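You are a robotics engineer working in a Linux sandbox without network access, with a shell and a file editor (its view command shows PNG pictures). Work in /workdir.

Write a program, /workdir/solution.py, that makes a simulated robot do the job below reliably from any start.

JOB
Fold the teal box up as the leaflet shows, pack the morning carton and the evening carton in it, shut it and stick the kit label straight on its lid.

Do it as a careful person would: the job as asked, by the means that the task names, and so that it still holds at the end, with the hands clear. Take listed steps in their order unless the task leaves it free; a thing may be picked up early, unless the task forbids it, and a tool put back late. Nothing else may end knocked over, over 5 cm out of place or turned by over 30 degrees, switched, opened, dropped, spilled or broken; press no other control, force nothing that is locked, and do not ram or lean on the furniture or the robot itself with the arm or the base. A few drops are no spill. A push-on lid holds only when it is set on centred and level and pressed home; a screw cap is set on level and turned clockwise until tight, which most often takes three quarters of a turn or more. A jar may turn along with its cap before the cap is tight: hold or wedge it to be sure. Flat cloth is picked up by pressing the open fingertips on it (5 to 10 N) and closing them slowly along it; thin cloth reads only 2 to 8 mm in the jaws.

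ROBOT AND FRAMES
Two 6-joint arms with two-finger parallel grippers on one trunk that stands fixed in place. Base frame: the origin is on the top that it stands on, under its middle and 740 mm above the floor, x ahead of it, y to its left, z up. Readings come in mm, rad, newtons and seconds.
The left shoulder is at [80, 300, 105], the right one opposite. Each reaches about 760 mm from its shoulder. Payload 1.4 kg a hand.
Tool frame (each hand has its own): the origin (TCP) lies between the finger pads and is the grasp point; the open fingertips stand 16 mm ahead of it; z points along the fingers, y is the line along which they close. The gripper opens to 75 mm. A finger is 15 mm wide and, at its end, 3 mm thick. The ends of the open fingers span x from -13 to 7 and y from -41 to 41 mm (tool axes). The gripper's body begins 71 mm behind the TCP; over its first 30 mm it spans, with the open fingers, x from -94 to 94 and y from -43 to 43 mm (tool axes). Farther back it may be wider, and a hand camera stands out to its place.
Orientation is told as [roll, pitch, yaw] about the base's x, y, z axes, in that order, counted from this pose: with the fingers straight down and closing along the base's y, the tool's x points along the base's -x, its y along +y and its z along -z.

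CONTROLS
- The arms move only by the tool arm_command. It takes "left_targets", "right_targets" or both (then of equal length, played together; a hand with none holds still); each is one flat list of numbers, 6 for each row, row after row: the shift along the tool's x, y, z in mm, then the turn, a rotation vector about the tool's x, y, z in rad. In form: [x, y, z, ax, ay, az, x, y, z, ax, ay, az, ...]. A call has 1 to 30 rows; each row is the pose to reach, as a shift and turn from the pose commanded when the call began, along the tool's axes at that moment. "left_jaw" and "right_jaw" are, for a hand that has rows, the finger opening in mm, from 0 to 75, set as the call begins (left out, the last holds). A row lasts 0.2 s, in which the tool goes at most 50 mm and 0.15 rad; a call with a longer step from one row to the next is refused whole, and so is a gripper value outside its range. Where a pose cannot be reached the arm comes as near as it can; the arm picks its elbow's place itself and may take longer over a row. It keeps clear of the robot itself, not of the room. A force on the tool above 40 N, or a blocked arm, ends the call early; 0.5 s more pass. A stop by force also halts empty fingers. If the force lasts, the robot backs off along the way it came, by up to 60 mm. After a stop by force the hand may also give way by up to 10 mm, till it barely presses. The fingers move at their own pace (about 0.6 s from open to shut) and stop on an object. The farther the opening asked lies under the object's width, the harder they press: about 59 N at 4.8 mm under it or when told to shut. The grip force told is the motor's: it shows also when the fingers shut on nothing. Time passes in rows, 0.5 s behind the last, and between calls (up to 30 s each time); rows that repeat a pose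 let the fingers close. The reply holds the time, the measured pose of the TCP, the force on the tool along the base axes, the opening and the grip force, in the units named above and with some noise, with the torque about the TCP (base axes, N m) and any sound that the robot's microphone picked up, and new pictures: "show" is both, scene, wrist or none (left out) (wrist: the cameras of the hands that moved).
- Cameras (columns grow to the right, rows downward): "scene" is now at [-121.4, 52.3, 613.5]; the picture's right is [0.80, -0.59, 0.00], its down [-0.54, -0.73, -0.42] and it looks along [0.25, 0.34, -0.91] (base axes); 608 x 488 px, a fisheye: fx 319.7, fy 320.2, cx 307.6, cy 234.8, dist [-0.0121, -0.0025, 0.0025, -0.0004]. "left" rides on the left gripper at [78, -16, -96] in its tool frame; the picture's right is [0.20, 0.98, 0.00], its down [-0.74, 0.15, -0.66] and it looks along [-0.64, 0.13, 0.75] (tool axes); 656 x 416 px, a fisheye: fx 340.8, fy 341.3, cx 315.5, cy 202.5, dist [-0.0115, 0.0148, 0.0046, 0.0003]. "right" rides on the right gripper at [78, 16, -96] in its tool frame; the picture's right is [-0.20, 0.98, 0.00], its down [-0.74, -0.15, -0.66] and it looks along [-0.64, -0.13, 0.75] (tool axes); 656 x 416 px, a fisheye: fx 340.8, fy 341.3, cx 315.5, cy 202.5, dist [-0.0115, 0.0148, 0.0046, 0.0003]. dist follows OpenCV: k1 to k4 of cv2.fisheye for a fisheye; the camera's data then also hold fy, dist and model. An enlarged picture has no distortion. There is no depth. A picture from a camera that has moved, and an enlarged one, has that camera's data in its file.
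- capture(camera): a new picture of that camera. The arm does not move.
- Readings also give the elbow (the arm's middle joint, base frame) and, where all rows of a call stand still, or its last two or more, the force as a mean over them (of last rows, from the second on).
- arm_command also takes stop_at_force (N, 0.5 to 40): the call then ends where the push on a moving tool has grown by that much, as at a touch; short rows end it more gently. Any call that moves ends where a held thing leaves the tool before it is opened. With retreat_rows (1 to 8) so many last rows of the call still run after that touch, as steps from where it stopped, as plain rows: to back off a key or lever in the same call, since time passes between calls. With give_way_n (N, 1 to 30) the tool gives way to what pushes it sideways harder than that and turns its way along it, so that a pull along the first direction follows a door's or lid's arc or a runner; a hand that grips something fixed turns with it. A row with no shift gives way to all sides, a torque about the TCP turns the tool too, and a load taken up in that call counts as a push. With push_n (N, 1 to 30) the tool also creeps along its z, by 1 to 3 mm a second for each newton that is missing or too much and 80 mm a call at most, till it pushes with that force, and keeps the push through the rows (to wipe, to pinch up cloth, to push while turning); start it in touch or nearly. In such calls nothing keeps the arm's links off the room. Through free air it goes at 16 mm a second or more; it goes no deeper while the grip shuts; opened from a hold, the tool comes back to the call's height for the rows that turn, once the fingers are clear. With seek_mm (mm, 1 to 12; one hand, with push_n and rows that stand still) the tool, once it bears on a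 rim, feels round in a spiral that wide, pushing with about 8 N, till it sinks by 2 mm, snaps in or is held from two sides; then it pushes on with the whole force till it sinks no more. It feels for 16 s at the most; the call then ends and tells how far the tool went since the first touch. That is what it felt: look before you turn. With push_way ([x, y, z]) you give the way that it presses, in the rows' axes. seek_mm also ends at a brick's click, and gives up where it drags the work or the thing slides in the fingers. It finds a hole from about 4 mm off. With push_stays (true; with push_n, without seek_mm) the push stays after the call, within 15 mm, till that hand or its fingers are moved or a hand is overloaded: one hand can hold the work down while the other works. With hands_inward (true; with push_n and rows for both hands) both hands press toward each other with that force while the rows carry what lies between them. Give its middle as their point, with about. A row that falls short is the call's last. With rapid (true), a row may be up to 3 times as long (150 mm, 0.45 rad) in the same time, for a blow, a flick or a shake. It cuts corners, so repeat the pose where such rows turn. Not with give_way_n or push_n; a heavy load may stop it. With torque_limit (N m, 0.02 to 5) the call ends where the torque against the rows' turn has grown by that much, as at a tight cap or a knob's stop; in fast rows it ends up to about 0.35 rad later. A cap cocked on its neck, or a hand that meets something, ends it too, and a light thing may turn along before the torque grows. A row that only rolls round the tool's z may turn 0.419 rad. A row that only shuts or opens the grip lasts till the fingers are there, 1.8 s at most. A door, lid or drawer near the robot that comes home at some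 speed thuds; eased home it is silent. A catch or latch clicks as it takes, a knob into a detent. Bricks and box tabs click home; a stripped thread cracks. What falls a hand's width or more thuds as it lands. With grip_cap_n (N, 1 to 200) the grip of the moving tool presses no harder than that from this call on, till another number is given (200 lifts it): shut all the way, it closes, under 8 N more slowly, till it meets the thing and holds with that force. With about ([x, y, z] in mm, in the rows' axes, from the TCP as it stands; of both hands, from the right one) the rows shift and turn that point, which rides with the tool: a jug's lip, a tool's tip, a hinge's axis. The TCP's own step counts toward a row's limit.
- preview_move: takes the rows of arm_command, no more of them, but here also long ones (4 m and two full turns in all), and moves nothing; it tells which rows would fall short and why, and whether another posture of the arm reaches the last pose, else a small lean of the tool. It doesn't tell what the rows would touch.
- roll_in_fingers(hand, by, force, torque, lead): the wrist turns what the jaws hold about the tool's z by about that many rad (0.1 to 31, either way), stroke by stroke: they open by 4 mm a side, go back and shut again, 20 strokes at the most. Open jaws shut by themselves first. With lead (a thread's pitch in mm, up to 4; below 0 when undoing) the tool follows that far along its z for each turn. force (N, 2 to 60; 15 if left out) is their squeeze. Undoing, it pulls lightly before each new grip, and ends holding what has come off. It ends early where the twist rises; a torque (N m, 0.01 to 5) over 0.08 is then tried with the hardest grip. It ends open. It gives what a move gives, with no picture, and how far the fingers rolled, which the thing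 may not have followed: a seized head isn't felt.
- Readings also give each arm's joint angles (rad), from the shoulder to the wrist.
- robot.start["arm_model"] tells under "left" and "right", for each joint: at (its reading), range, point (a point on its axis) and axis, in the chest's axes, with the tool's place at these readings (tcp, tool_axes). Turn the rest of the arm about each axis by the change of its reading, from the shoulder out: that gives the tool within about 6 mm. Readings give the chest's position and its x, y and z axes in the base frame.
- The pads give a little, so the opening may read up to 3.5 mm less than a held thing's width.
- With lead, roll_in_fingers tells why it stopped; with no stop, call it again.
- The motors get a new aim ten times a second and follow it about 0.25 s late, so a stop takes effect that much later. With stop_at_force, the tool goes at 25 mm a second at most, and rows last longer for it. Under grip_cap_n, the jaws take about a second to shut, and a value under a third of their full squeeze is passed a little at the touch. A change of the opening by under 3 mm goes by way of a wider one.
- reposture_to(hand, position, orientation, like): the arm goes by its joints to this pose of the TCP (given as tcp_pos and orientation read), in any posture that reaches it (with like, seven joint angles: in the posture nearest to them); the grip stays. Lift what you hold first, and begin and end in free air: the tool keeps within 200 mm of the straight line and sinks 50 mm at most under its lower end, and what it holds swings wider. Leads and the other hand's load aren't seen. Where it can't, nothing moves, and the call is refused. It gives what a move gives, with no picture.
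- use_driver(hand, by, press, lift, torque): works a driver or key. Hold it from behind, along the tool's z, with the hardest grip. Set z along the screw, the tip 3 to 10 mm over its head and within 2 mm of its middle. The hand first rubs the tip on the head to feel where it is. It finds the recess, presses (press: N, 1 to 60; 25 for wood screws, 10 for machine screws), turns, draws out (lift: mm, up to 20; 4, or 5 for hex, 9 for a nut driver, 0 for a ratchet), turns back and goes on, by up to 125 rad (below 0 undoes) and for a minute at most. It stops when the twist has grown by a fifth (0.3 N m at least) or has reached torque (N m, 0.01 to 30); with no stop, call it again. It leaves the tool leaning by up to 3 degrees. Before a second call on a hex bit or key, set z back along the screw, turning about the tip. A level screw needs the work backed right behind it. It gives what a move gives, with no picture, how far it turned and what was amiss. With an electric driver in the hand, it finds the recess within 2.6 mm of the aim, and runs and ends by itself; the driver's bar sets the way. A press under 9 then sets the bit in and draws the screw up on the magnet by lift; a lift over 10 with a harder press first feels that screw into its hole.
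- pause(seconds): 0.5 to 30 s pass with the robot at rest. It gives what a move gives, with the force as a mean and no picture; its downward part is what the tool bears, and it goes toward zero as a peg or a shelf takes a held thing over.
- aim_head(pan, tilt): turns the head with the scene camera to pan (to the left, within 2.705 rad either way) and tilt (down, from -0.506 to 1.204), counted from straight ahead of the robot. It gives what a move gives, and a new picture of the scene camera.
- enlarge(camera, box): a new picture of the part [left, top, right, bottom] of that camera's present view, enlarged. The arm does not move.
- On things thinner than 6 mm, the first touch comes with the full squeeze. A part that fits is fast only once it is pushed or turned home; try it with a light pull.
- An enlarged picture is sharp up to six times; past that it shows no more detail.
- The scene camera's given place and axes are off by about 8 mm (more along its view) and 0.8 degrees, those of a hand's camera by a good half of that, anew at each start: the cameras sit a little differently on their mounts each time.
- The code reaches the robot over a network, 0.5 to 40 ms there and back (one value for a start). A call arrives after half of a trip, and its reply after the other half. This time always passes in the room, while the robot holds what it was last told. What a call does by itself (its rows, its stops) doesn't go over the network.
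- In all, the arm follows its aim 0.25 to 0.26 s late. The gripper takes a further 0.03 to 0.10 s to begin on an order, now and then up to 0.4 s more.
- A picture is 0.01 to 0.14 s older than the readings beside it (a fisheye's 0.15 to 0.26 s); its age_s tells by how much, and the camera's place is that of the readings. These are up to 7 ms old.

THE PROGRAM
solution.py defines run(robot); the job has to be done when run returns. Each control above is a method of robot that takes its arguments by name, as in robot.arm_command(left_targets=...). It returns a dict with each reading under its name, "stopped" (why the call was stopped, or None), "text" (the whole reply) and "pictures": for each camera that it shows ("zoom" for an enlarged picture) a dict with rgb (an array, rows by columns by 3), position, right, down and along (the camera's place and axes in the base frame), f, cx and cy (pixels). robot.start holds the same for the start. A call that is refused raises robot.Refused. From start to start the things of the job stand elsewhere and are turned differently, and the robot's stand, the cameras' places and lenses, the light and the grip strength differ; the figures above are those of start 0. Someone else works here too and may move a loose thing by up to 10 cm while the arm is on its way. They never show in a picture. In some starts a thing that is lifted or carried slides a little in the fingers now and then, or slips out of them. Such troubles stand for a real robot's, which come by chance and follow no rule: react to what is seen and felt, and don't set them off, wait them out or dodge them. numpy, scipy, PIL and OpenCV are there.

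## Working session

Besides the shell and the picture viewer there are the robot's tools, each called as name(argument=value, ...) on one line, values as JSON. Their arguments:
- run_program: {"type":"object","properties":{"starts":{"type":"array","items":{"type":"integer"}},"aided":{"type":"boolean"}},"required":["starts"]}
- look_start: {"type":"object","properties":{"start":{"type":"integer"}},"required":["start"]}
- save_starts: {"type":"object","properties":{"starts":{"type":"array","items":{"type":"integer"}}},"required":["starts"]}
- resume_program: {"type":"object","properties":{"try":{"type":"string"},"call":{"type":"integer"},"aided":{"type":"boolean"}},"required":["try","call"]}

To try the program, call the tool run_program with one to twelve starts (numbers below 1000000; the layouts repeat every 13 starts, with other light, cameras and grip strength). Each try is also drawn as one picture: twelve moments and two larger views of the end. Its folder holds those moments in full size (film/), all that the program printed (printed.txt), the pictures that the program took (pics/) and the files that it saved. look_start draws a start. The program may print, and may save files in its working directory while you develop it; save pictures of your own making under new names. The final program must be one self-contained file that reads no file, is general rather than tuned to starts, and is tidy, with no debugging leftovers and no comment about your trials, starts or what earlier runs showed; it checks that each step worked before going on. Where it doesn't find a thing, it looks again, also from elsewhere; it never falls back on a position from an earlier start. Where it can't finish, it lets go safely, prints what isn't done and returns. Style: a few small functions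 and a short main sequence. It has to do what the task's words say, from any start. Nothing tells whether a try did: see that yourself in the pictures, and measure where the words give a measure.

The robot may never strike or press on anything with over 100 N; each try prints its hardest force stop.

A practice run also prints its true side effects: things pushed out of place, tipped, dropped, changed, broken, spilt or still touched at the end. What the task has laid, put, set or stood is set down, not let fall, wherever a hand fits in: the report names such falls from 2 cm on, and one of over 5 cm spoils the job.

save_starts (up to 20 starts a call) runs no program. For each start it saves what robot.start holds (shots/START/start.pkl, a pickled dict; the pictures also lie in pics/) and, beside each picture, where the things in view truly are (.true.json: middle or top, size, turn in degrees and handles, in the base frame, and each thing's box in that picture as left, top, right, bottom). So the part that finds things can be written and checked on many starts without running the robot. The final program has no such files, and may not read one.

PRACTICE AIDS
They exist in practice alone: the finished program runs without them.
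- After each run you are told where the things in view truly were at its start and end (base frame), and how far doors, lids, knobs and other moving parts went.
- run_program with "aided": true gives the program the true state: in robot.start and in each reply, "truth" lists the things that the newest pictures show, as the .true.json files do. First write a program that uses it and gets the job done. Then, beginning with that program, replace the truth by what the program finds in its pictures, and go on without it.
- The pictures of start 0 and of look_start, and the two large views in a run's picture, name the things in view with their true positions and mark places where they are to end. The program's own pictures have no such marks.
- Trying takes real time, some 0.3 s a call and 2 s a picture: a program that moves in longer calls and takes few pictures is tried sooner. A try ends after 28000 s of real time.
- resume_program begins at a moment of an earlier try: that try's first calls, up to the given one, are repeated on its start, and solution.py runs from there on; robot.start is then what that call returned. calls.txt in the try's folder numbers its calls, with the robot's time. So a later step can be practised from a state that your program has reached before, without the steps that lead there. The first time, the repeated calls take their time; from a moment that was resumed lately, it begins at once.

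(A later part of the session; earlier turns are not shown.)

run_program(starts=[39,40,41,42,43,44,45,46,47,48,49,50], aided=true)

```text
start 39: the program ran to its end; ended at 1123 s after 483 calls; force stops 0; side effects: tk box right side is still touched; tk box right inner is still touched; picture: runs/077_start39/film.png
truly, at the start (base frame, mm): teal box middle [231.0, 252.0, 2.0], turned 76.0 degrees; morning carton middle [290.0, -126.0, 9.0], turned 3.0 degrees; teal box inside top [227.0, 253.0, 3.0], turned 76.0 degrees; evening carton middle [86.0, -130.0, 9.0], turned -33.0 degrees; kit label middle [52.0, 531.0, 75.0], turned 52.0 degrees; teal box right front ear middle [335.0, 337.0, 2.0], turned to -0.0 degrees (shut 90.0, open 0.0); teal box front wall middle [310.0, 233.0, 2.0], turned to 0.0 degrees (shut 90.0, open 0.0); teal box right outer wall middle [260.0, 367.0, 2.0], turned to -0.0 degrees (shut 90.0, open 0.0); teal box right wall top middle [268.0, 399.0, 2.0], turned to -0.0 degrees (shut 90.0, open 0.0); teal box right inner wall middle [276.0, 430.0, 2.0], turned to -0.0 degrees (shut 90.0, open 0.0); teal box left front ear middle [282.0, 129.0, 2.0], turned to -0.0 degrees (shut 90.0, open 0.0); teal box right back ear middle [180.0, 376.0, 2.0], turned to 0.0 degrees (shut 90.0, open 0.0); teal box back wall middle [153.0, 272.0, 2.0], turned to -0.0 degrees (shut 90.0, open 0.0); teal box left outer wall middle [203.0, 138.0, 2.0], turned to -0.0 degrees (shut 90.0, open 0.0); teal box left wall top middle [194.0, 106.0, 2.0], turned to -0.0 degrees (shut 90.0, open 0.0); teal box left back ear middle [128.0, 168.0, 2.0], turned to 0.0 degrees (shut 90.0, open 0.0)
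truly, at the end (base frame, mm): teal box middle [275.0, 54.0, 2.0], turned -105.0 degrees; morning carton middle [290.0, -126.0, 9.0], turned 3.0 degrees; teal box inside top [279.0, 53.0, 3.0], turned -105.0 degrees; evening carton middle [86.0, -130.0, 9.0], turned -33.0 degrees; kit label middle [52.0, 531.0, 75.0], turned 52.0 degrees; teal box right inner wall middle [253.0, -25.0, 32.0], turned to 90.4 degrees (shut 90.0, open 0.0); teal box right outer wall middle [251.0, -31.0, 31.0], turned to 90.0 degrees (shut 90.0, open 0.0); teal box right wall top middle [252.0, -28.0, 61.0], turned to 90.1 degrees (shut 90.0, open 0.0); teal box right front ear middle [221.0, -20.0, 32.0], turned to 89.5 degrees (shut 90.0, open 0.0); teal box right back ear middle [282.0, -36.0, 31.0], turned to 89.5 degrees (shut 90.0, open 0.0); teal box right lid wing middle [304.0, -56.0, 111.0], turned to 0.8 degrees (shut 90.0, open 0.0); teal box front wall middle [222.0, 68.0, 31.0], turned to 83.6 degrees (shut 90.0, open 0.0); teal box back wall middle [326.0, 40.0, 31.0], turned to 87.0 degrees (shut 90.0, open 0.0); teal box lid middle [330.0, 39.0, 110.0], turned to 0.0 degrees (shut 90.0, open 0.0); teal box left front ear middle [266.0, 144.0, 32.0], turned to 90.7 degrees (shut 90.0, open 0.0); teal box left back ear middle [327.0, 129.0, 31.0], turned to 86.4 degrees (shut 90.0, open 0.0)
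truly, parts that move: teal box right front ear turns from 90 (shut) to 0 (open) degrees: -0 at the start, -0 to 144.4 on the way, 89.5 at the end; teal box front wall turns from 90 (shut) to 0 (open) degrees: 0 at the start, 0 to 100.2 on the way, 83.6 at the end; teal box right outer wall turns from 90 (shut) to 0 (open) degrees: -0 at the start, -0.8 to 90.4 on the way, 90 at the end; teal box right wall top turns from 90 (shut) to 0 (open) degrees: -0 at the start, -2.9 to 99.4 on the way, 90.1 at the end; teal box right inner wall turns from 90 (shut) to 0 (open) degrees: -0 at the start, -3.2 to 93.8 on the way, 90.4 at the end; teal box left front ear turns from 90 (shut) to 0 (open) degrees: -0 at the start, -0 to 155.8 on the way, 90.7 at the end; teal box right back ear turns from 90 (shut) to 0 (open) degrees: 0 at the start, -1.3 to 148.6 on the way, 89.5 at the end; teal box back wall turns from 90 (shut) to 0 (open) degrees: -0 at the start, -0.2 to 94.1 on the way, 87 at the end

start 40: the program ran to its end; ended at 1428 s after 578 calls; force stops 0; side effects: tk box front is still touched; picture: runs/077_start40/film.png
truly, at the start (base frame, mm): teal box middle [199.0, -129.0, 2.0], turned 125.0 degrees; morning carton middle [187.0, -470.0, 9.0], turned 18.0 degrees; teal box inside top [196.0, -131.0, 3.0], turned 125.0 degrees; evening carton middle [65.0, -475.0, 9.0], turned 57.0 degrees; kit label middle [228.0, 170.0, 75.0], turned 94.0 degrees; teal box left inner wall middle [304.0, -279.0, 2.0], turned to -0.0 degrees (shut 90.0, open 0.0); teal box left wall top middle [285.0, -253.0, 2.0], turned to -0.0 degrees (shut 90.0, open 0.0); teal box left front ear middle [326.0, -171.0, 2.0], turned to -0.0 degrees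 (shut 90.0, open 0.0); teal box left outer wall middle [267.0, -226.0, 2.0], turned to -0.0 degrees (shut 90.0, open 0.0); teal box left back ear middle [195.0, -262.0, 2.0], turned to 0.0 degrees (shut 90.0, open 0.0); label feeder middle [188.0, 167.0, 38.0], turned 94.0 degrees; teal box front wall middle [266.0, -83.0, 2.0], turned to 0.0 degrees (shut 90.0, open 0.0); teal box left lid wing middle [124.0, -301.0, 2.0], turned to 0.0 degrees (shut 90.0, open 0.0); teal box back wall middle [133.0, -175.0, 2.0], turned to -0.0 degrees (shut 90.0, open 0.0); teal box lid middle [68.0, -220.0, 2.0], turned to -0.0 degrees (shut 90.0, open 0.0); teal box right front ear middle [203.0, 5.0, 2.0], turned to -0.0 degrees (shut 90.0, open 0.0)
truly, at the end (base frame, mm): teal box middle [236.0, -97.0, 2.0], turned -125.0 degrees; morning carton middle [187.0, -470.0, 9.0], turned 18.0 degrees; teal box inside top [239.0, -100.0, 3.0], turned -125.0 degrees; evening carton middle [65.0, -475.0, 9.0], turned 57.0 degrees; kit label middle [228.0, 170.0, 75.0], turned 94.0 degrees; teal box right front ear middle [161.0, -154.0, 30.0], turned to 79.6 degrees (shut 90.0, open 0.0); teal box front wall middle [193.0, -68.0, 31.0], turned to 89.9 degrees (shut 90.0, open 0.0); teal box right outer wall middle [168.0, -194.0, 2.0], turned to 0.0 degrees (shut 90.0, open 0.0); teal box right back ear middle [220.0, -191.0, 36.0], turned to 87.6 degrees (shut 90.0, open 0.0); teal box right wall top middle [149.0, -221.0, 2.0], turned to 0.6 degrees (shut 90.0, open 0.0); teal box back wall middle [287.0, -133.0, 29.0], turned to 68.2 degrees (shut 90.0, open 0.0); teal box right inner wall middle [131.0, -247.0, 2.0], turned to 0.7 degrees (shut 90.0, open 0.0); teal box left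 front ear middle [264.0, -3.0, 30.0], turned to 68.2 degrees (shut 90.0, open 0.0); teal box right lid wing middle [255.0, -231.0, 103.0], turned to 0.6 degrees (shut 90.0, open 0.0); teal box lid middle [311.0, -150.0, 103.0], turned to -0.2 degrees (shut 90.0, open 0.0); teal box left back ear middle [319.0, -50.0, 36.0], turned to 85.9 degrees (shut 90.0, open 0.0)
truly, parts that move: teal box left inner wall turns from 90 (shut) to 0 (open) degrees: -0 at the start, -22.9 to 12.8 on the way, -7.2 at the end; teal box left wall top turns from 90 (shut) to 0 (open) degrees: -0 at the start, -1.2 to 128.6 on the way, 63.9 at the end; teal box left front ear turns from 90 (shut) to 0 (open) degrees: -0 at the start, -0 to 145.7 on the way, 68.2 at the end; teal box left outer wall turns from 90 (shut) to 0 (open) degrees: -0 at the start, -1.7 to 90.4 on the way, 8.6 at the end; teal box left back ear turns from 90 (shut) to 0 (open) degrees: 0 at the start, -1.8 to 149.5 on the way, 85.9 at the end; teal box front wall turns from 90 (shut) to 0 (open) degrees: 0 at the start, -0.1 to 99.8 on the way, 89.9 at the end; teal box left lid wing turns from 90 (shut) to 0 (open) degrees: 0 at the start, 0 to 5.4 on the way, 0.7 at the end; teal box back wall turns from 90 (shut) to 0 (open) degrees: -0 at the start, -0.2 to 93.9 on the way, 68.2 at the end

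start 41: the program ran to its end; ended at 1742 s after 704 calls; force stops 0; side effects: tk box lid is still touched; tk box flap is still touched; picture: runs/077_start41/film.png
truly, at the start (base frame, mm): teal box middle [240.0, -308.0, 2.0], turned 83.0 degrees; morning carton middle [29.0, -480.0, 9.0], turned -102.0 degrees; teal box inside top [236.0, -308.0, 3.0], turned 83.0 degrees; evening carton middle [181.0, -645.0, 9.0], turned 31.0 degrees; kit label middle [186.0, 142.0, 75.0], turned 117.0 degrees; teal box front wall middle [321.0, -318.0, 2.0], turned to -0.0 degrees (shut 90.0, open 0.0); teal box right front ear middle [332.0, -211.0, 2.0], turned to -0.0 degrees (shut 90.0, open 0.0); teal box left front ear middle [307.0, -424.0, 2.0], turned to -0.0 degrees (shut 90.0, open 0.0); teal box right outer wall middle [255.0, -191.0, 2.0], turned to -0.0 degrees (shut 90.0, open 0.0); teal box right wall top middle [259.0, -158.0, 2.0], turned to -0.0 degrees (shut 90.0, open 0.0); teal box right inner wall middle [262.0, -127.0, 2.0], turned to -0.0 degrees (shut 90.0, open 0.0); teal box left outer wall middle [226.0, -425.0, 2.0], turned to -0.0 degrees (shut 90.0, open 0.0); teal box back wall middle [160.0, -298.0, 2.0], turned to -0.0 degrees (shut 90.0, open 0.0); teal box left wall top middle [222.0, -458.0, 2.0], turned to -0.0 degrees (shut 90.0, open 0.0); teal box right back ear middle [174.0, -192.0, 2.0], turned to 0.0 degrees (shut 90.0, open 0.0); teal box left inner wall middle [218.0, -490.0, 2.0], turned to -0.0 degrees (shut 90.0, open 0.0)
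truly, at the end (base frame, mm): teal box middle [196.0, -179.0, 2.0], turned -46.0 degrees; morning carton middle [198.0, -168.0, 12.0], turned 128.0 degrees; teal box inside top [199.0, -176.0, 3.0], turned -46.0 degrees; evening carton middle [202.0, -167.0, 29.0], turned 130.0 degrees; kit label middle [186.0, 142.0, 75.0], turned 117.0 degrees; teal box left wall top middle [137.0, -118.0, 61.0], turned to 86.4 degrees (shut 90.0, open 0.0); teal box lid middle [196.0, -179.0, 65.0], turned to 83.5 degrees (shut 90.0, open 0.0); teal box left lid wing middle [142.0, -125.0, 44.0], turned to 91.1 degrees (shut 90.0, open 0.0); teal box left back ear middle [157.0, -98.0, 29.0], turned to 89.5 degrees (shut 90.0, open 0.0); teal box left inner wall middle [139.0, -120.0, 32.0], turned to 92.9 degrees (shut 90.0, open 0.0); teal box left outer wall middle [134.0, -115.0, 31.0], turned to 89.5 degrees (shut 90.0, open 0.0); teal box back wall middle [233.0, -144.0, 31.0], turned to 91.3 degrees (shut 90.0, open 0.0); teal box left front ear middle [113.0, -140.0, 32.0], turned to 89.4 degrees (shut 90.0, open 0.0); teal box front wall middle [156.0, -217.0, 31.0], turned to 83.1 degrees (shut 90.0, open 0.0); teal box tuck flap middle [146.0, -228.0, 54.0], turned to 40.8 degrees (shut 90.0, open 0.0); teal box right wall top middle [255.0, -240.0, 61.0], turned to 84.8 degrees (shut 90.0, open 0.0)
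truly, parts that move: teal box front wall turns from 90 (shut) to 0 (open) degrees: -0 at the start, -0 to 100.3 on the way, 83.1 at the end; teal box right front ear turns from 90 (shut) to 0 (open) degrees: -0 at the start, -0 to 154 on the way, 89.4 at the end; teal box left front ear turns from 90 (shut) to 0 (open) degrees: -0 at the start, -0 to 142.9 on the way, 89.4 at the end; teal box right outer wall turns from 90 (shut) to 0 (open) degrees: -0 at the start, -1.9 to 90.8 on the way, 89.5 at the end; teal box right wall top turns from 90 (shut) to 0 (open) degrees: -0 at the start, -1.7 to 87.4 on the way, 84.8 at the end; teal box right inner wall turns from 90 (shut) to 0 (open) degrees: -0 at the start, -1.6 to 100.7 on the way, 94.4 at the end; teal box left outer wall turns from 90 (shut) to 0 (open) degrees: -0 at the start, -0 to 90.4 on the way, 89.5 at the end; teal box back wall turns from 90 (shut) to 0 (open) degrees: -0 at the start, -0.1 to 91.3 on the way, 91.3 at the end

start 42: the program ran to its end; ended at 1002 s after 429 calls; force stops 0; side effects: none; picture: runs/077_start42/film.png
truly, at the start (base frame, mm): teal box middle [187.0, 137.0, 2.0], turned 58.0 degrees; morning carton middle [224.0, -156.0, 9.0], turned -128.0 degrees; teal box inside top [184.0, 139.0, 3.0], turned 58.0 degrees; evening carton middle [43.0, -148.0, 9.0], turned 5.0 degrees; kit label middle [146.0, 476.0, 75.0], turned 88.0 degrees; teal box right inner wall middle [284.0, 292.0, 2.0], turned to -0.0 degrees (shut 90.0, open 0.0); teal box right wall top middle [267.0, 265.0, 2.0], turned to -0.0 degrees (shut 90.0, open 0.0); teal box right front ear middle [312.0, 186.0, 2.0], turned to -0.0 degrees (shut 90.0, open 0.0);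 teal box right outer wall middle [250.0, 237.0, 2.0], turned to -0.0 degrees (shut 90.0, open 0.0); teal box right back ear middle [177.0, 270.0, 2.0], turned to 0.0 degrees (shut 90.0, open 0.0); teal box front wall middle [255.0, 94.0, 2.0], turned to 0.0 degrees (shut 90.0, open 0.0); teal box right lid wing middle [103.0, 306.0, 2.0], turned to 0.0 degrees (shut 90.0, open 0.0); teal box back wall middle [118.0, 180.0, 2.0], turned to -0.0 degrees (shut 90.0, open 0.0); label feeder middle [106.0, 478.0, 38.0], turned 88.0 degrees; teal box left front ear middle [197.0, 4.0, 2.0], turned to -0.0 degrees (shut 90.0, open 0.0); teal box lid middle [51.0, 222.0, 2.0], turned to -0.0 degrees (shut 90.0, open 0.0)
truly, at the end (base frame, mm): teal box middle [254.0, 65.0, 2.0], turned -105.0 degrees; morning carton middle [258.0, 64.0, 12.0], turned -104.0 degrees; teal box inside top [258.0, 64.0, 3.0], turned -105.0 degrees; evening carton middle [43.0, -148.0, 9.0], turned 5.0 degrees; kit label middle [146.0, 476.0, 75.0], turned 88.0 degrees; teal box left lid wing middle [336.0, 146.0, 110.0], turned to 0.9 degrees (shut 90.0, open 0.0); teal box left wall top middle [275.0, 148.0, 60.0], turned to 94.7 degrees (shut 90.0, open 0.0); label feeder middle [106.0, 478.0, 38.0], turned 88.0 degrees; teal box left outer wall middle [276.0, 151.0, 31.0], turned to 89.5 degrees (shut 90.0, open 0.0); teal box left front ear middle [245.0, 156.0, 31.0], turned to 89.4 degrees (shut 90.0, open 0.0); teal box left back ear middle [305.0, 140.0, 31.0], turned to 89.4 degrees (shut 90.0, open 0.0); teal box left inner wall middle [275.0, 144.0, 31.0], turned to 84.5 degrees (shut 90.0, open 0.0); teal box tuck flap middle [317.0, 49.0, 186.0], turned to -0.7 degrees (shut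 90.0, open 0.0); teal box lid middle [311.0, 50.0, 110.0], turned to -0.5 degrees (shut 90.0, open 0.0); teal box right lid wing middle [286.0, -45.0, 110.0], turned to 1.0 degrees (shut 90.0, open 0.0); teal box front wall middle [202.0, 79.0, 31.0], turned to 84.9 degrees (shut 90.0, open 0.0)
truly, parts that move: teal box right inner wall turns from 90 (shut) to 0 (open) degrees: -0 at the start, -1.5 to 96.3 on the way, 85.6 at the end; teal box right wall top turns from 90 (shut) to 0 (open) degrees: -0 at the start, -1.5 to 99.1 on the way, 93.7 at the end; teal box right front ear turns from 90 (shut) to 0 (open) degrees: -0 at the start, -0 to 147 on the way, 89.4 at the end; teal box right outer wall turns from 90 (shut) to 0 (open) degrees: -0 at the start, -1.9 to 90.4 on the way, 89.5 at the end; teal box right back ear turns from 90 (shut) to 0 (open) degrees: 0 at the start, -1.2 to 150.8 on the way, 89.4 at the end; teal box front wall turns from 90 (shut) to 0 (open) degrees: 0 at the start, 0 to 101.2 on the way, 84.9 at the end; teal box right lid wing turns from 90 (shut) to 0 (open) degrees: 0 at the start, 0 to 6 on the way, 1 at the end; teal box back wall turns from 90 (shut) to 0 (open) degrees: -0 at the start, -0.1 to 94.1 on the way, 86 at the end
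Stopped: a pose was out of reach. Not done: packing the cartons, shutting the box, sticking the label on.

start 43: the program ran to its end; ended at 1068 s after 457 calls; force stops 0; side effects: tk box left inner is still touched; picture: runs/077_start43/film.png
truly, at the start (base frame, mm): teal box middle [133.0, -89.0, 2.0], turned -75.0 degrees; morning carton middle [34.0, 162.0, 9.0], turned -162.0 degrees; teal box inside top [137.0, -88.0, 3.0], turned -75.0 degrees; evening carton middle [225.0, 220.0, 9.0], turned -73.0 degrees; kit label middle [243.0, -424.0, 75.0], turned -94.0 degrees; label feeder middle [283.0, -427.0, 38.0], turned -94.0 degrees; teal box right lid wing middle [314.0, -143.0, 2.0], turned to 0.0 degrees (shut 90.0, open 0.0); teal box right back ear middle [238.0, -173.0, 2.0], turned to 0.0 degrees (shut 90.0, open 0.0); teal box right inner wall middle [180.0, -266.0, 2.0], turned to -0.0 degrees (shut 90.0, open 0.0); teal box right wall top middle [172.0, -235.0, 2.0], turned to -0.0 degrees (shut 90.0, open 0.0); teal box right outer wall middle [163.0, -203.0, 2.0], turned to -0.0 degrees (shut 90.0, open 0.0); teal box tuck flap middle [362.0, -29.0, 2.0], turned to -0.0 degrees (shut 90.0, open 0.0); teal box lid middle [288.0, -48.0, 2.0], turned to -0.0 degrees (shut 90.0, open 0.0); teal box left lid wing middle [264.0, 47.0, 2.0], turned to 0.0 degrees (shut 90.0, open 0.0); box leaflet middle [503.0, -2.0, 133.0], turned -87.0 degrees; teal box back wall middle [212.0, -68.0, 2.0], turned to -0.0 degrees (shut 90.0, open 0.0)
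truly, at the end (base frame, mm): teal box middle [408.0, 276.0, 121.0], turned -70.0 degrees; morning carton middle [34.0, 162.0, 9.0], turned -162.0 degrees; teal box inside top [411.0, 277.0, 124.0], turned -70.0 degrees; evening carton middle [225.0, 220.0, 9.0], turned -73.0 degrees; kit label middle [243.0, -424.0, 75.0], turned -94.0 degrees; teal box left inner wall middle [340.0, 392.0, 202.0], turned to -7.6 degrees (shut 90.0, open 0.0); teal box left wall top middle [351.0, 396.0, 172.0], turned to 54.9 degrees (shut 90.0, open 0.0); teal box left outer wall middle [365.0, 378.0, 151.0], turned to 34.8 degrees (shut 90.0, open 0.0); teal box left front ear middle [326.0, 336.0, 148.0], turned to 86.1 degrees (shut 90.0, open 0.0); teal box left back ear middle [402.0, 359.0, 174.0], turned to 87.2 degrees (shut 90.0, open 0.0); teal box left lid wing middle [411.0, 365.0, 259.0], turned to 1.1 degrees (shut 90.0, open 0.0); teal box front wall middle [341.0, 252.0, 120.0], turned to 57.7 degrees (shut 90.0, open 0.0); teal box lid middle [444.0, 273.0, 247.0], turned to -0.0 degrees (shut 90.0, open 0.0); teal box back wall middle [451.0, 286.0, 169.0], turned to 77.2 degrees (shut 90.0, open 0.0); label feeder middle [283.0, -427.0, 38.0], turned -94.0 degrees; teal box tuck flap middle [437.0, 261.0, 321.0], turned to 0.3 degrees (shut 90.0, open 0.0)
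truly, parts that move: teal box right lid wing turns from 90 (shut) to 0 (open) degrees: 0 at the start, -0.4 to 6.3 on the way, 1 at the end; teal box right back ear turns from 90 (shut) to 0 (open) degrees: 0 at the start, -2.5 to 154 on the way, 66.6 at the end; teal box right inner wall turns from 90 (shut) to 0 (open) degrees: -0 at the start, -0.1 to 0.1 on the way, -0.1 at the end; teal box right wall top turns from 90 (shut) to 0 (open) degrees: -0 at the start, -0.1 to 0.4 on the way, 0.3 at the end; teal box right outer wall turns from 90 (shut) to 0 (open) degrees: -0 at the start, -0 to 16.6 on the way, 16.6 at the end; teal box tuck flap turns from 90 (shut) to 0 (open) degrees: -0 at the start, -0 to 0.4 on the way, 0.3 at the end; teal box lid turns from 90 (shut) to 0 (open) degrees: -0 at the start, -1.1 to 11.6 on the way, -0 at the end; teal box left lid wing turns from 90 (shut) to 0 (open) degrees: 0 at the start, 0 to 5.7 on the way, 1.1 at the end

start 44: the program ran to its end; ended at 1428 s after 568 calls; force stops 0; side effects: none; picture: runs/077_start44/film.png
truly, at the start (base frame, mm): teal box middle [173.0, 134.0, 2.0], turned 104.0 degrees; morning carton middle [195.0, -190.0, 9.0], turned 50.0 degrees; teal box inside top [169.0, 133.0, 3.0], turned 104.0 degrees; evening carton middle [31.0, -116.0, 9.0], turned -81.0 degrees; kit label middle [139.0, 497.0, 75.0], turned 99.0 degrees; teal box right front ear middle [223.0, 257.0, 2.0], turned to -0.0 degrees (shut 90.0, open 0.0); teal box front wall middle [251.0, 154.0, 2.0], turned to 0.0 degrees (shut 90.0, open 0.0); teal box right outer wall middle [144.0, 248.0, 2.0], turned to -0.0 degrees (shut 90.0, open 0.0); teal box right wall top middle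 [136.0, 280.0, 2.0], turned to -0.0 degrees (shut 90.0, open 0.0); teal box right inner wall middle [128.0, 311.0, 2.0], turned to -0.0 degrees (shut 90.0, open 0.0); teal box left front ear middle [276.0, 49.0, 2.0], turned to -0.0 degrees (shut 90.0, open 0.0); teal box left inner wall middle [217.0, -43.0, 2.0], turned to -0.0 degrees (shut 90.0, open 0.0); teal box right back ear middle [69.0, 219.0, 2.0], turned to 0.0 degrees (shut 90.0, open 0.0); teal box left outer wall middle [201.0, 19.0, 2.0], turned to -0.0 degrees (shut 90.0, open 0.0); teal box left wall top middle [209.0, -12.0, 2.0], turned to -0.0 degrees (shut 90.0, open 0.0); label feeder middle [99.0, 490.0, 38.0], turned 99.0 degrees
truly, at the end (base frame, mm): teal box middle [296.0, -84.0, 2.0], turned -120.0 degrees; morning carton middle [300.0, -83.0, 12.0], turned 61.0 degrees; teal box inside top [299.0, -86.0, 3.0], turned -120.0 degrees; evening carton middle [299.0, -85.0, 29.0], turned -111.0 degrees; kit label middle [139.0, 497.0, 75.0], turned 99.0 degrees; teal box right lid wing middle [270.0, -156.0, 100.0], turned to 95.2 degrees (shut 90.0, open 0.0); teal box right wall top middle [254.0, -158.0, 61.0], turned to 90.7 degrees (shut 90.0, open 0.0); teal box right back ear middle [279.0, -173.0, 30.0], turned to 89.4 degrees (shut 90.0, open 0.0); teal box right outer wall middle [252.0, -161.0, 31.0], turned to 89.5 degrees (shut 90.0, open 0.0); teal box lid middle [325.0, -101.0, 107.0], turned to 21.1 degrees (shut 90.0, open 0.0); label feeder middle [99.0, 490.0, 38.0], turned 99.0 degrees; teal box right inner wall middle [255.0, -155.0, 32.0], turned to 88.6 degrees (shut 90.0, open 0.0); teal box tuck flap middle [287.0, -79.0, 150.0], turned to 76.0 degrees (shut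 90.0, open 0.0); teal box right front ear middle [226.0, -142.0, 32.0], turned to 89.4 degrees (shut 90.0, open 0.0); teal box back wall middle [340.0, -110.0, 31.0], turned to 90.1 degrees (shut 90.0, open 0.0); teal box left lid wing middle [344.0, -26.0, 100.0], turned to 96.7 degrees (shut 90.0, open 0.0)
truly, parts that move: teal box right front ear turns from 90 (shut) to 0 (open) degrees: -0 at the start, -0 to 145.5 on the way, 89.4 at the end; teal box front wall turns from 90 (shut) to 0 (open) degrees: 0 at the start, -0.2 to 100.3 on the way, 83.4 at the end; teal box right outer wall turns from 90 (shut) to 0 (open) degrees: -0 at the start, -0.2 to 90.4 on the way, 89.5 at the end; teal box right wall top turns from 90 (shut) to 0 (open) degrees: -0 at the start, -0.1 to 99.2 on the way, 90.7 at the end; teal box right inner wall turns from 90 (shut) to 0 (open) degrees: -0 at the start, -0.1 to 109.2 on the way, 88.6 at the end; teal box left front ear turns from 90 (shut) to 0 (open) degrees: -0 at the start, -0 to 155.2 on the way, 89.4 at the end; teal box left inner wall turns from 90 (shut) to 0 (open) degrees: -0 at the start, -2.3 to 96.5 on the way, 89.7 at the end; teal box right back ear turns from 90 (shut) to 0 (open) degrees: 0 at the start, -1.7 to 151.2 on the way, 89.4 at the end
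Stopped: the box does not look as it should. Not done: shutting the box, sticking the label on.

start 45: the program ran to its end; ended at 990 s after 438 calls; force stops 0; side effects: none; picture: runs/077_start45/film.png
truly, at the start (base frame, mm): teal box middle [149.0, -120.0, 2.0], turned -121.0 degrees; morning carton middle [236.0, 274.0, 9.0], turned 45.0 degrees; teal box inside top [152.0, -122.0, 3.0], turned -121.0 degrees; evening carton middle [127.0, 210.0, 9.0], turned 85.0 degrees; kit label middle [195.0, -466.0, 75.0], turned -121.0 degrees; teal box tuck flap middle [351.0, -242.0, 2.0], turned to -0.0 degrees (shut 90.0, open 0.0); teal box lid middle [286.0, -203.0, 2.0], turned to -0.0 degrees (shut 90.0, open 0.0); teal box right lid wing middle [236.0, -287.0, 2.0], turned to 0.0 degrees (shut 90.0, open 0.0); teal box left lid wing middle [337.0, -119.0, 2.0], turned to 0.0 degrees (shut 90.0, open 0.0); box leaflet middle [506.0, -97.0, 133.0], turned -88.0 degrees; teal box back wall middle [219.0, -162.0, 2.0], turned to -0.0 degrees (shut 90.0, open 0.0); label feeder middle [229.0, -486.0, 38.0], turned -121.0 degrees; teal box right back ear middle [162.0, -253.0, 2.0], turned to 0.0 degrees (shut 90.0, open 0.0); teal box left back ear middle [273.0, -69.0, 2.0], turned to 0.0 degrees (shut 90.0, open 0.0); teal box left inner wall middle [244.0, 37.0, 2.0], turned to -0.0 degrees (shut 90.0, open 0.0); teal box right outer wall middle [88.0, -221.0, 2.0], turned to -0.0 degrees (shut 90.0, open 0.0)
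truly, at the end (base frame, mm): teal box middle [238.0, -38.0, 2.0], turned -97.0 degrees; morning carton middle [240.0, -39.0, 12.0], turned -97.0 degrees; teal box inside top [242.0, -39.0, 3.0], turned -97.0 degrees; evening carton middle [127.0, 210.0, 9.0], turned 85.0 degrees; kit label middle [195.0, -466.0, 75.0], turned -121.0 degrees; label feeder middle [229.0, -486.0, 38.0], turned -121.0 degrees; teal box right lid wing middle [285.0, -144.0, 110.0], turned to 0.6 degrees (shut 90.0, open 0.0); teal box right wall top middle [227.0, -123.0, 60.0], turned to 94.2 degrees (shut 90.0, open 0.0); teal box right inner wall middle [227.0, -119.0, 31.0], turned to 85.1 degrees (shut 90.0, open 0.0); teal box tuck flap middle [304.0, -47.0, 185.0], turned to 0.9 degrees (shut 90.0, open 0.0); teal box left lid wing middle [310.0, 52.0, 110.0], turned to 1.0 degrees (shut 90.0, open 0.0); teal box lid middle [298.0, -46.0, 110.0], turned to -0.5 degrees (shut 90.0, open 0.0); box leaflet middle [506.0, -97.0, 133.0], turned -88.0 degrees; teal box left wall top middle [248.0, 46.0, 60.0], turned to 92.7 degrees (shut 90.0, open 0.0); teal box back wall middle [291.0, -45.0, 31.0], turned to 85.4 degrees (shut 90.0, open 0.0); teal box left inner wall middle [248.0, 42.0, 32.0], turned to 86.6 degrees (shut 90.0, open 0.0)
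truly, parts that move: teal box tuck flap turns from 90 (shut) to 0 (open) degrees: -0 at the start, -0.9 to 1.2 on the way, 0.9 at the end; teal box lid turns from 90 (shut) to 0 (open) degrees: -0 at the start, -1.2 to 12.1 on the way, -0.5 at the end; teal box right lid wing turns from 90 (shut) to 0 (open) degrees: 0 at the start, -0.2 to 9.8 on the way, 0.6 at the end; teal box left lid wing turns from 90 (shut) to 0 (open) degrees: 0 at the start, 0 to 5.1 on the way, 1 at the end; teal box back wall turns from 90 (shut) to 0 (open) degrees: -0 at the start, -0 to 94.1 on the way, 85.4 at the end; teal box right back ear turns from 90 (shut) to 0 (open) degrees: 0 at the start, -10.6 to 152.5 on the way, 89.4 at the end; teal box left back ear turns from 90 (shut) to 0 (open) degrees: 0 at the start, -1.4 to 149.5 on the way, 89.4 at the end; teal box left inner wall turns from 90 (shut) to 0 (open) degrees: -0 at the start, -0 to 93.3 on the way, 86.6 at the end
Stopped: a pose was out of reach. Not done: packing the cartons, shutting the box, sticking the label on.

start 46: the program ran to its end; ended at 997 s after 421 calls; force stops 1, the hardest at 43 N; side effects: tk box left inner is still touched; picture: runs/077_start46/film.png
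truly, at the start (base frame, mm): teal box middle [190.0, 196.0, 2.0], turned 79.0 degrees; morning carton middle [204.0, -224.0, 9.0], turned -160.0 degrees; teal box inside top [186.0, 197.0, 3.0], turned 79.0 degrees; evening carton middle [51.0, -125.0, 9.0], turned -166.0 degrees; kit label middle [224.0, 475.0, 75.0], turned 93.0 degrees; teal box right front ear middle [288.0, 287.0, 2.0], turned to -0.0 degrees (shut 90.0, open 0.0); teal box front wall middle [269.0, 181.0, 2.0], turned to -0.0 degrees (shut 90.0, open 0.0); teal box right wall top middle [218.0, 345.0, 2.0], turned to -0.0 degrees (shut 90.0, open 0.0); teal box right outer wall middle [212.0, 312.0, 2.0], turned to 0.0 degrees (shut 90.0, open 0.0); teal box right inner wall middle [224.0, 376.0, 2.0], turned to -0.0 degrees (shut 90.0, open 0.0); teal box left front ear middle [248.0, 76.0, 2.0], turned to -0.0 degrees (shut 90.0, open 0.0); teal box right back ear middle [132.0, 317.0, 2.0], turned to 0.0 degrees (shut 90.0, open 0.0); label feeder middle [184.0, 472.0, 38.0], turned 93.0 degrees; teal box back wall middle [110.0, 212.0, 2.0], turned to 0.0 degrees (shut 90.0, open 0.0); teal box left outer wall middle [168.0, 81.0, 2.0], turned to -0.0 degrees (shut 90.0, open 0.0); teal box left wall top middle [162.0, 48.0, 2.0], turned to -0.0 degrees (shut 90.0, open 0.0)
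truly, at the end (base frame, mm): teal box middle [360.0, 373.0, 49.0], turned -43.0 degrees; morning carton middle [204.0, -224.0, 9.0], turned -160.0 degrees; evening carton middle [51.0, -125.0, 9.0], turned -166.0 degrees; kit label middle [224.0, 475.0, 75.0], turned 93.0 degrees; teal box left inner wall middle [324.0, 404.0, 225.0], turned to 8.7 degrees (shut 90.0, open 0.0); teal box left wall top middle [328.0, 405.0, 193.0], turned to 9.1 degrees (shut 90.0, open 0.0); teal box left outer wall middle [335.0, 397.0, 162.0], turned to -3.6 degrees (shut 90.0, open 0.0); teal box left front ear middle [322.0, 350.0, 133.0], turned to 92.5 degrees (shut 90.0, open 0.0); teal box left back ear middle [380.0, 372.0, 143.0], turned to 87.2 degrees (shut 90.0, open 0.0); teal box left lid wing middle [427.0, 311.0, 178.0], turned to 0.8 degrees (shut 90.0, open 0.0); teal box front wall middle [318.0, 328.0, 49.0], turned to 83.8 degrees (shut 90.0, open 0.0); teal box back wall middle [419.0, 364.0, 64.0], turned to 86.4 degrees (shut 90.0, open 0.0); teal box lid middle [447.0, 292.0, 84.0], turned to -0.3 degrees (shut 90.0, open 0.0); label feeder middle [184.0, 472.0, 38.0], turned 93.0 degrees; teal box right inner wall middle [386.0, 330.0, -22.0], turned to 88.2 degrees (shut 90.0, open 0.0); teal box right front ear middle [357.0, 318.0, -29.0], turned to 89.4 degrees (shut 90.0, open 0.0)
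truly, parts that move: teal box right front ear turns from 90 (shut) to 0 (open) degrees: -0 at the start, -0 to 145.2 on the way, 89.4 at the end; teal box front wall turns from 90 (shut) to 0 (open) degrees: -0 at the start, -0.1 to 100.7 on the way, 83.8 at the end; teal box right wall top turns from 90 (shut) to 0 (open) degrees: -0 at the start, -0 to 98.9 on the way, 91.1 at the end; teal box right outer wall turns from 90 (shut) to 0 (open) degrees: 0 at the start, 0 to 90.4 on the way, 89.5 at the end; teal box right inner wall turns from 90 (shut) to 0 (open) degrees: -0 at the start, -0.1 to 94.9 on the way, 88.2 at the end; teal box left front ear turns from 90 (shut) to 0 (open) degrees: -0 at the start, -0 to 158.7 on the way, 92.5 at the end; teal box right back ear turns from 90 (shut) to 0 (open) degrees: 0 at the start, -4.2 to 148.6 on the way, 89.4 at the end; teal box back wall turns from 90 (shut) to 0 (open) degrees: 0 at the start, -0.1 to 88.4 on the way, 86.4 at the end

start 47: the program ran to its end; ended at 229 s after 164 calls; force stops 0; side effects: none; picture: runs/077_start47/film.png
truly, at the start (base frame, mm): teal box middle [219.0, -226.0, 2.0], turned 103.0 degrees; morning carton middle [17.0, -433.0, 9.0], turned -9.0 degrees; teal box inside top [215.0, -227.0, 3.0], turned 103.0 degrees; evening carton middle [87.0, -522.0, 9.0], turned 150.0 degrees; kit label middle [242.0, 86.0, 75.0], turned 81.0 degrees; teal box left front ear middle [320.0, -312.0, 2.0], turned to -0.0 degrees (shut 90.0, open 0.0); teal box front wall middle [297.0, -208.0, 2.0], turned to 0.0 degrees (shut 90.0, open 0.0); teal box left outer wall middle [245.0, -341.0, 2.0], turned to -0.0 degrees (shut 90.0, open 0.0); teal box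 left wall top middle [253.0, -373.0, 2.0], turned to -0.0 degrees (shut 90.0, open 0.0); teal box left inner wall middle [260.0, -404.0, 2.0], turned to -0.0 degrees (shut 90.0, open 0.0); teal box right front ear middle [272.0, -103.0, 2.0], turned to -0.0 degrees (shut 90.0, open 0.0); teal box back wall middle [140.0, -244.0, 2.0], turned to -0.0 degrees (shut 90.0, open 0.0); label feeder middle [202.0, 92.0, 38.0], turned 81.0 degrees; teal box right outer wall middle [192.0, -111.0, 2.0], turned to -0.0 degrees (shut 90.0, open 0.0); teal box right wall top middle [185.0, -79.0, 2.0], turned to -0.0 degrees (shut 90.0, open 0.0); teal box left lid wing middle [84.0, -358.0, 2.0], turned to 0.0 degrees (shut 90.0, open 0.0)
truly, at the end (base frame, mm): teal box middle [219.0, -226.0, 2.0], turned 103.0 degrees; morning carton middle [17.0, -433.0, 9.0], turned -9.0 degrees; teal box inside top [215.0, -227.0, 3.0], turned 103.0 degrees; evening carton middle [87.0, -522.0, 9.0], turned 150.0 degrees; kit label middle [242.0, 86.0, 75.0], turned 81.0 degrees; teal box left inner wall middle [260.0, -404.0, 2.0], turned to -0.0 degrees (shut 90.0, open 0.0); teal box left wall top middle [253.0, -373.0, 2.0], turned to -0.0 degrees (shut 90.0, open 0.0); teal box left front ear middle [320.0, -312.0, 2.0], turned to -0.0 degrees (shut 90.0, open 0.0); teal box left outer wall middle [245.0, -341.0, 2.0], turned to -0.0 degrees (shut 90.0, open 0.0); teal box left back ear middle [165.0, -348.0, 2.0], turned to 0.0 degrees (shut 90.0, open 0.0); teal box front wall middle [297.0, -208.0, 2.0], turned to 0.0 degrees (shut 90.0, open 0.0); teal box back wall middle [140.0, -244.0, 2.0], turned to -0.0 degrees (shut 90.0, open 0.0); label feeder middle [202.0, 92.0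, 38.0], turned 81.0 degrees; teal box right front ear middle [272.0, -103.0, 2.0], turned to -0.0 degrees (shut 90.0, open 0.0); teal box lid middle [62.0, -262.0, 2.0], turned to -0.0 degrees (shut 90.0, open 0.0); teal box right outer wall middle [192.0, -111.0, 2.0], turned to -0.0 degrees (shut 90.0, open 0.0)
truly, parts that move: teal box left front ear turns from 90 (shut) to 0 (open) degrees: -0 at the start, -0 to -0 on the way, -0 at the end; teal box front wall turns from 90 (shut) to 0 (open) degrees: 0 at the start, 0 to 0 on the way, 0 at the end; teal box left outer wall turns from 90 (shut) to 0 (open) degrees: -0 at the start, -0 to -0 on the way, -0 at the end; teal box left wall top turns from 90 (shut) to 0 (open) degrees: -0 at the start, -0 to -0 on the way, -0 at the end; teal box left inner wall turns from 90 (shut) to 0 (open) degrees: -0 at the start, -0 to -0 on the way, -0 at the end; teal box right front ear turns from 90 (shut) to 0 (open) degrees: -0 at the start, -0 to -0 on the way, -0 at the end; teal box back wall turns from 90 (shut) to 0 (open) degrees: -0 at the start, -0 to -0 on the way, -0 at the end; teal box right outer wall turns from 90 (shut) to 0 (open) degrees: -0 at the start, -0 to -0 on the way, -0 at the end
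Stopped: not to be seen: evening. Not done: folding the box up, packing the cartons, shutting the box, sticking the label on.

start 48: the program ran to its end; ended at 821 s after 365 calls; force stops 0; side effects: tk box left inner is still touched; picture: runs/077_start48/film.png
truly, at the start (base frame, mm): teal box middle [137.0, -119.0, 2.0], turned 70.0 degrees; morning carton middle [111.0, -463.0, 9.0], turned -177.0 degrees; teal box inside top [133.0, -118.0, 3.0], turned 70.0 degrees; evening carton middle [230.0, -484.0, 9.0], turned 8.0 degrees; kit label middle [239.0, 150.0, 75.0], turned 51.0 degrees; label feeder middle [207.0, 176.0, 38.0], turned 51.0 degrees; teal box left front ear middle [175.0, -247.0, 2.0], turned to -0.0 degrees (shut 90.0, open 0.0); teal box front wall middle [213.0, -146.0, 2.0], turned to 0.0 degrees (shut 90.0, open 0.0); teal box right front ear middle [248.0, -45.0, 2.0], turned to -0.0 degrees (shut 90.0, open 0.0); teal box left outer wall middle [97.0, -230.0, 2.0], turned to -0.0 degrees (shut 90.0, open 0.0); teal box right inner wall middle [199.0, 53.0, 2.0], turned to -0.0 degrees (shut 90.0, open 0.0); teal box left wall top middle [86.0, -261.0, 2.0], turned to -0.0 degrees (shut 90.0, open 0.0); teal box left inner wall middle [75.0, -291.0, 2.0], turned to -0.0 degrees (shut 90.0, open 0.0); teal box right wall top middle [188.0, 23.0, 2.0], turned to -0.0 degrees (shut 90.0, open 0.0); teal box right outer wall middle [177.0, -8.0, 2.0], turned to -0.0 degrees (shut 90.0, open 0.0); teal box left back ear middle [26.0, -193.0, 2.0], turned to 0.0 degrees (shut 90.0, open 0.0)
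truly, at the end (base frame, mm): teal box middle [374.0, 360.0, 58.0], turned -55.0 degrees; morning carton middle [111.0, -463.0, 9.0], turned -177.0 degrees; teal box inside top [378.0, 359.0, 58.0], turned -55.0 degrees; evening carton middle [230.0, -484.0, 9.0], turned 8.0 degrees; kit label middle [239.0, 150.0, 75.0], turned 51.0 degrees; teal box left inner wall middle [346.0, 390.0, 235.0], turned to -1.0 degrees (shut 90.0, open 0.0); teal box left wall top middle [349.0, 391.0, 203.0], turned to 11.6 degrees (shut 90.0, open 0.0); teal box left outer wall middle [354.0, 386.0, 171.0], turned to 5.9 degrees (shut 90.0, open 0.0); teal box left front ear middle [324.0, 335.0, 146.0], turned to 86.9 degrees (shut 90.0, open 0.0); teal box left back ear middle [408.0, 362.0, 154.0], turned to 86.6 degrees (shut 90.0, open 0.0); teal box left lid wing middle [475.0, 322.0, 190.0], turned to 1.1 degrees (shut 90.0, open 0.0); teal box front wall middle [317.0, 317.0, 59.0], turned to 59.7 degrees (shut 90.0, open 0.0); teal box back wall middle [442.0, 354.0, 72.0], turned to 65.1 degrees (shut 90.0, open 0.0); teal box lid middle [492.0, 297.0, 96.0], turned to -0.6 degrees (shut 90.0, open 0.0); teal box right front ear middle [354.0, 290.0, -23.0], turned to 73.7 degrees (shut 90.0, open 0.0); teal box tuck flap middle [541.0, 244.0, 119.0], turned to -0.9 degrees (shut 90.0, open 0.0)
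truly, parts that move: teal box left front ear turns from 90 (shut) to 0 (open) degrees: -0 at the start, -0 to 149.3 on the way, 86.9 at the end; teal box front wall turns from 90 (shut) to 0 (open) degrees: 0 at the start, -0.1 to 99.2 on the way, 59.7 at the end; teal box right front ear turns from 90 (shut) to 0 (open) degrees: -0 at the start, -0 to 151.3 on the way, 73.7 at the end; teal box left outer wall turns from 90 (shut) to 0 (open) degrees: -0 at the start, -0 to 90.4 on the way, 5.9 at the end; teal box right inner wall turns from 90 (shut) to 0 (open) degrees: -0 at the start, -1.7 to 4.6 on the way, 0.5 at the end; teal box left wall top turns from 90 (shut) to 0 (open) degrees: -0 at the start, -0 to 48.1 on the way, 11.6 at the end; teal box left inner wall turns from 90 (shut) to 0 (open) degrees: -0 at the start, -1 to 12.9 on the way, -1 at the end; teal box right wall top turns from 90 (shut) to 0 (open) degrees: -0 at the start, -1.7 to 5.1 on the way, 0.5 at the end

start 49: the program ran to its end; ended at 787 s after 350 calls; force stops 0; side effects: tk box left inner is still touched; picture: runs/077_start49/film.png
truly, at the start (base frame, mm): teal box middle [262.0, -20.0, 2.0], turned 93.0 degrees; morning carton middle [205.0, -449.0, 9.0], turned 78.0 degrees; teal box inside top [258.0, -20.0, 3.0], turned 93.0 degrees; evening carton middle [261.0, -321.0, 9.0], turned 141.0 degrees; kit label middle [266.0, 375.0, 75.0], turned 127.0 degrees; label feeder middle [234.0, 351.0, 38.0], turned 127.0 degrees; teal box left inner wall middle [273.0, -202.0, 2.0], turned to -0.0 degrees (shut 90.0, open 0.0); teal box left wall top middle [271.0, -170.0, 2.0], turned to -0.0 degrees (shut 90.0, open 0.0); teal box left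 front ear middle [348.0, -122.0, 2.0], turned to -0.0 degrees (shut 90.0, open 0.0); teal box right inner wall middle [251.0, 163.0, 2.0], turned to -0.0 degrees (shut 90.0, open 0.0); teal box left outer wall middle [269.0, -138.0, 2.0], turned to -0.0 degrees (shut 90.0, open 0.0); teal box right front ear middle [335.0, 92.0, 2.0], turned to -0.0 degrees (shut 90.0, open 0.0); teal box right wall top middle [253.0, 131.0, 2.0], turned to -0.0 degrees (shut 90.0, open 0.0); teal box right outer wall middle [255.0, 98.0, 2.0], turned to -0.0 degrees (shut 90.0, open 0.0); teal box left back ear middle [189.0, -132.0, 2.0], turned to 0.0 degrees (shut 90.0, open 0.0); teal box front wall middle [342.0, -15.0, 2.0], turned to 0.0 degrees (shut 90.0, open 0.0)
truly, at the end (base frame, mm): teal box middle [394.0, 317.0, 60.0], turned -60.0 degrees; morning carton middle [205.0, -449.0, 9.0], turned 78.0 degrees; teal box inside top [398.0, 317.0, 62.0], turned -60.0 degrees; evening carton middle [261.0, -321.0, 9.0], turned 141.0 degrees; kit label middle [266.0, 375.0, 75.0], turned 127.0 degrees; teal box left inner wall middle [335.0, 393.0, 203.0], turned to -22.8 degrees (shut 90.0, open 0.0); teal box left wall top middle [341.0, 396.0, 172.0], turned to 50.9 degrees (shut 90.0, open 0.0); teal box left outer wall middle [351.0, 386.0, 144.0], turned to 19.0 degrees (shut 90.0, open 0.0); teal box left front ear middle [320.0, 333.0, 131.0], turned to 90.4 degrees (shut 90.0, open 0.0); teal box left back ear middle [401.0, 361.0, 151.0], turned to 87.6 degrees (shut 90.0, open 0.0); teal box left lid wing middle [447.0, 338.0, 219.0], turned to -1.2 degrees (shut 90.0, open 0.0); teal box front wall middle [333.0, 279.0, 63.0], turned to 57.4 degrees (shut 90.0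, open 0.0); teal box back wall middle [453.0, 316.0, 94.0], turned to 69.3 degrees (shut 90.0, open 0.0); label feeder middle [234.0, 351.0, 38.0], turned 127.0 degrees; teal box lid middle [483.0, 274.0, 154.0], turned to -0.4 degrees (shut 90.0, open 0.0); teal box tuck flap middle [512.0, 233.0, 211.0], turned to -0.8 degrees (shut 90.0, open 0.0)
truly, parts that move: teal box left inner wall turns from 90 (shut) to 0 (open) degrees: -0 at the start, -22.8 to 12.9 on the way, -22.8 at the end; teal box left wall top turns from 90 (shut) to 0 (open) degrees: -0 at the start, -4.8 to 106.4 on the way, 50.9 at the end; teal box left front ear turns from 90 (shut) to 0 (open) degrees: -0 at the start, -0 to 156.3 on the way, 90.4 at the end; teal box right inner wall turns from 90 (shut) to 0 (open) degrees: -0 at the start, -0 to -0 on the way, -0 at the end; teal box left outer wall turns from 90 (shut) to 0 (open) degrees: -0 at the start, -4.7 to 90.4 on the way, 19 at the end; teal box right front ear turns from 90 (shut) to 0 (open) degrees: -0 at the start, -0 to 148.6 on the way, 77.2 at the end; teal box right wall top turns from 90 (shut) to 0 (open) degrees: -0 at the start, -0.1 to -0 on the way, -0.1 at the end; teal box right outer wall turns from 90 (shut) to 0 (open) degrees: -0 at the start, -0 to 13 on the way, 13 at the end

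start 50: the program ran to its end; ended at 1646 s after 691 calls; force stops 2, the hardest at 40 N; side effects: none; picture: runs/077_start50/film.png
truly, at the start (base frame, mm): teal box middle [128.0, -96.0, 2.0], turned -88.0 degrees; morning carton middle [9.0, 159.0, 9.0], turned -96.0 degrees; teal box inside top [132.0, -96.0, 3.0], turned -88.0 degrees; evening carton middle [277.0, 137.0, 9.0], turned 154.0 degrees; kit label middle [185.0, -477.0, 75.0], turned -90.0 degrees; box leaflet middle [454.0, -314.0, 133.0], turned -103.0 degrees; teal box right lid wing middle [292.0, -188.0, 2.0], turned to 0.0 degrees (shut 90.0, open 0.0); teal box right back ear middle [212.0, -200.0, 2.0], turned to 0.0 degrees (shut 90.0, open 0.0); teal box right inner wall middle [135.0, -279.0, 2.0], turned to -0.0 degrees (shut 90.0, open 0.0); label feeder middle [225.0, -477.0, 38.0], turned -90.0 degrees; teal box right wall top middle [134.0, -247.0, 2.0], turned to -0.0 degrees (shut 90.0, open 0.0); teal box right outer wall middle [133.0, -214.0, 2.0], turned to -0.0 degrees (shut 90.0, open 0.0); teal box lid middle [288.0, -89.0, 2.0], turned to -0.0 degrees (shut 90.0, open 0.0); teal box tuck flap middle [364.0, -86.0, 2.0], turned to -0.0 degrees (shut 90.0, open 0.0); teal box back wall middle [209.0, -93.0, 2.0], turned to -0.0 degrees (shut 90.0, open 0.0); teal box right front ear middle [53.0, -207.0, 2.0], turned to -0.0 degrees (shut 90.0, open 0.0)
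truly, at the end (base frame, mm): teal box middle [314.0, 120.0, 2.0], turned -123.0 degrees; morning carton middle [315.0, 119.0, 12.0], turned -124.0 degrees; teal box inside top [317.0, 118.0, 3.0], turned -123.0 degrees; evening carton middle [317.0, 119.0, 29.0], turned 57.0 degrees; box leaflet middle [454.0, -314.0, 133.0], turned -103.0 degrees; label feeder middle [225.0, -477.0, 38.0], turned -90.0 degrees; teal box left wall top middle [360.0, 192.0, 60.0], turned to 92.8 degrees (shut 90.0, open 0.0); teal box left front ear middle [334.0, 209.0, 32.0], turned to 89.4 degrees (shut 90.0, open 0.0); teal box left outer wall middle [362.0, 194.0, 31.0], turned to 89.5 degrees (shut 90.0, open 0.0); teal box left inner wall middle [358.0, 188.0, 32.0], turned to 86.5 degrees (shut 90.0, open 0.0); teal box left lid wing middle [355.0, 181.0, 37.0], turned to 99.5 degrees (shut 90.0, open 0.0); teal box front wall middle [268.0, 150.0, 31.0], turned to 84.5 degrees (shut 90.0, open 0.0); teal box lid middle [314.0, 120.0, 58.0], turned to 91.3 degrees (shut 90.0, open 0.0); teal box tuck flap middle [273.0, 147.0, 30.0], turned to 88.2 degrees (shut 90.0, open 0.0); teal box back wall middle [356.0, 92.0, 31.0], turned to 91.3 degrees (shut 90.0, open 0.0); teal box right wall top middle [267.0, 49.0, 60.0], turned to 91.6 degrees (shut 90.0, open 0.0)
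truly, parts that move: teal box right lid wing turns from 90 (shut) to 0 (open) degrees: 0 at the start, 0 to 167.9 on the way, 97.1 at the end; teal box right back ear turns from 90 (shut) to 0 (open) degrees: 0 at the start, -4.2 to 149.9 on the way, 89.4 at the end; teal box right inner wall turns from 90 (shut) to 0 (open) degrees: -0 at the start, -0 to 92.9 on the way, 86.3 at the end; teal box right wall top turns from 90 (shut) to 0 (open) degrees: -0 at the start, -0 to 95.9 on the way, 91.6 at the end; teal box right outer wall turns from 90 (shut) to 0 (open) degrees: -0 at the start, -0 to 90.4 on the way, 89.5 at the end; teal box lid turns from 90 (shut) to 0 (open) degrees: -0 at the start, -3.3 to 91.4 on the way, 91.3 at the end; teal box tuck flap turns from 90 (shut) to 0 (open) degrees: -0 at the start, -0.2 to 116.1 on the way, 88.2 at the end; teal box back wall turns from 90 (shut) to 0 (open) degrees: -0 at the start, -0.1 to 93.6 on the way, 91.3 at the end
```

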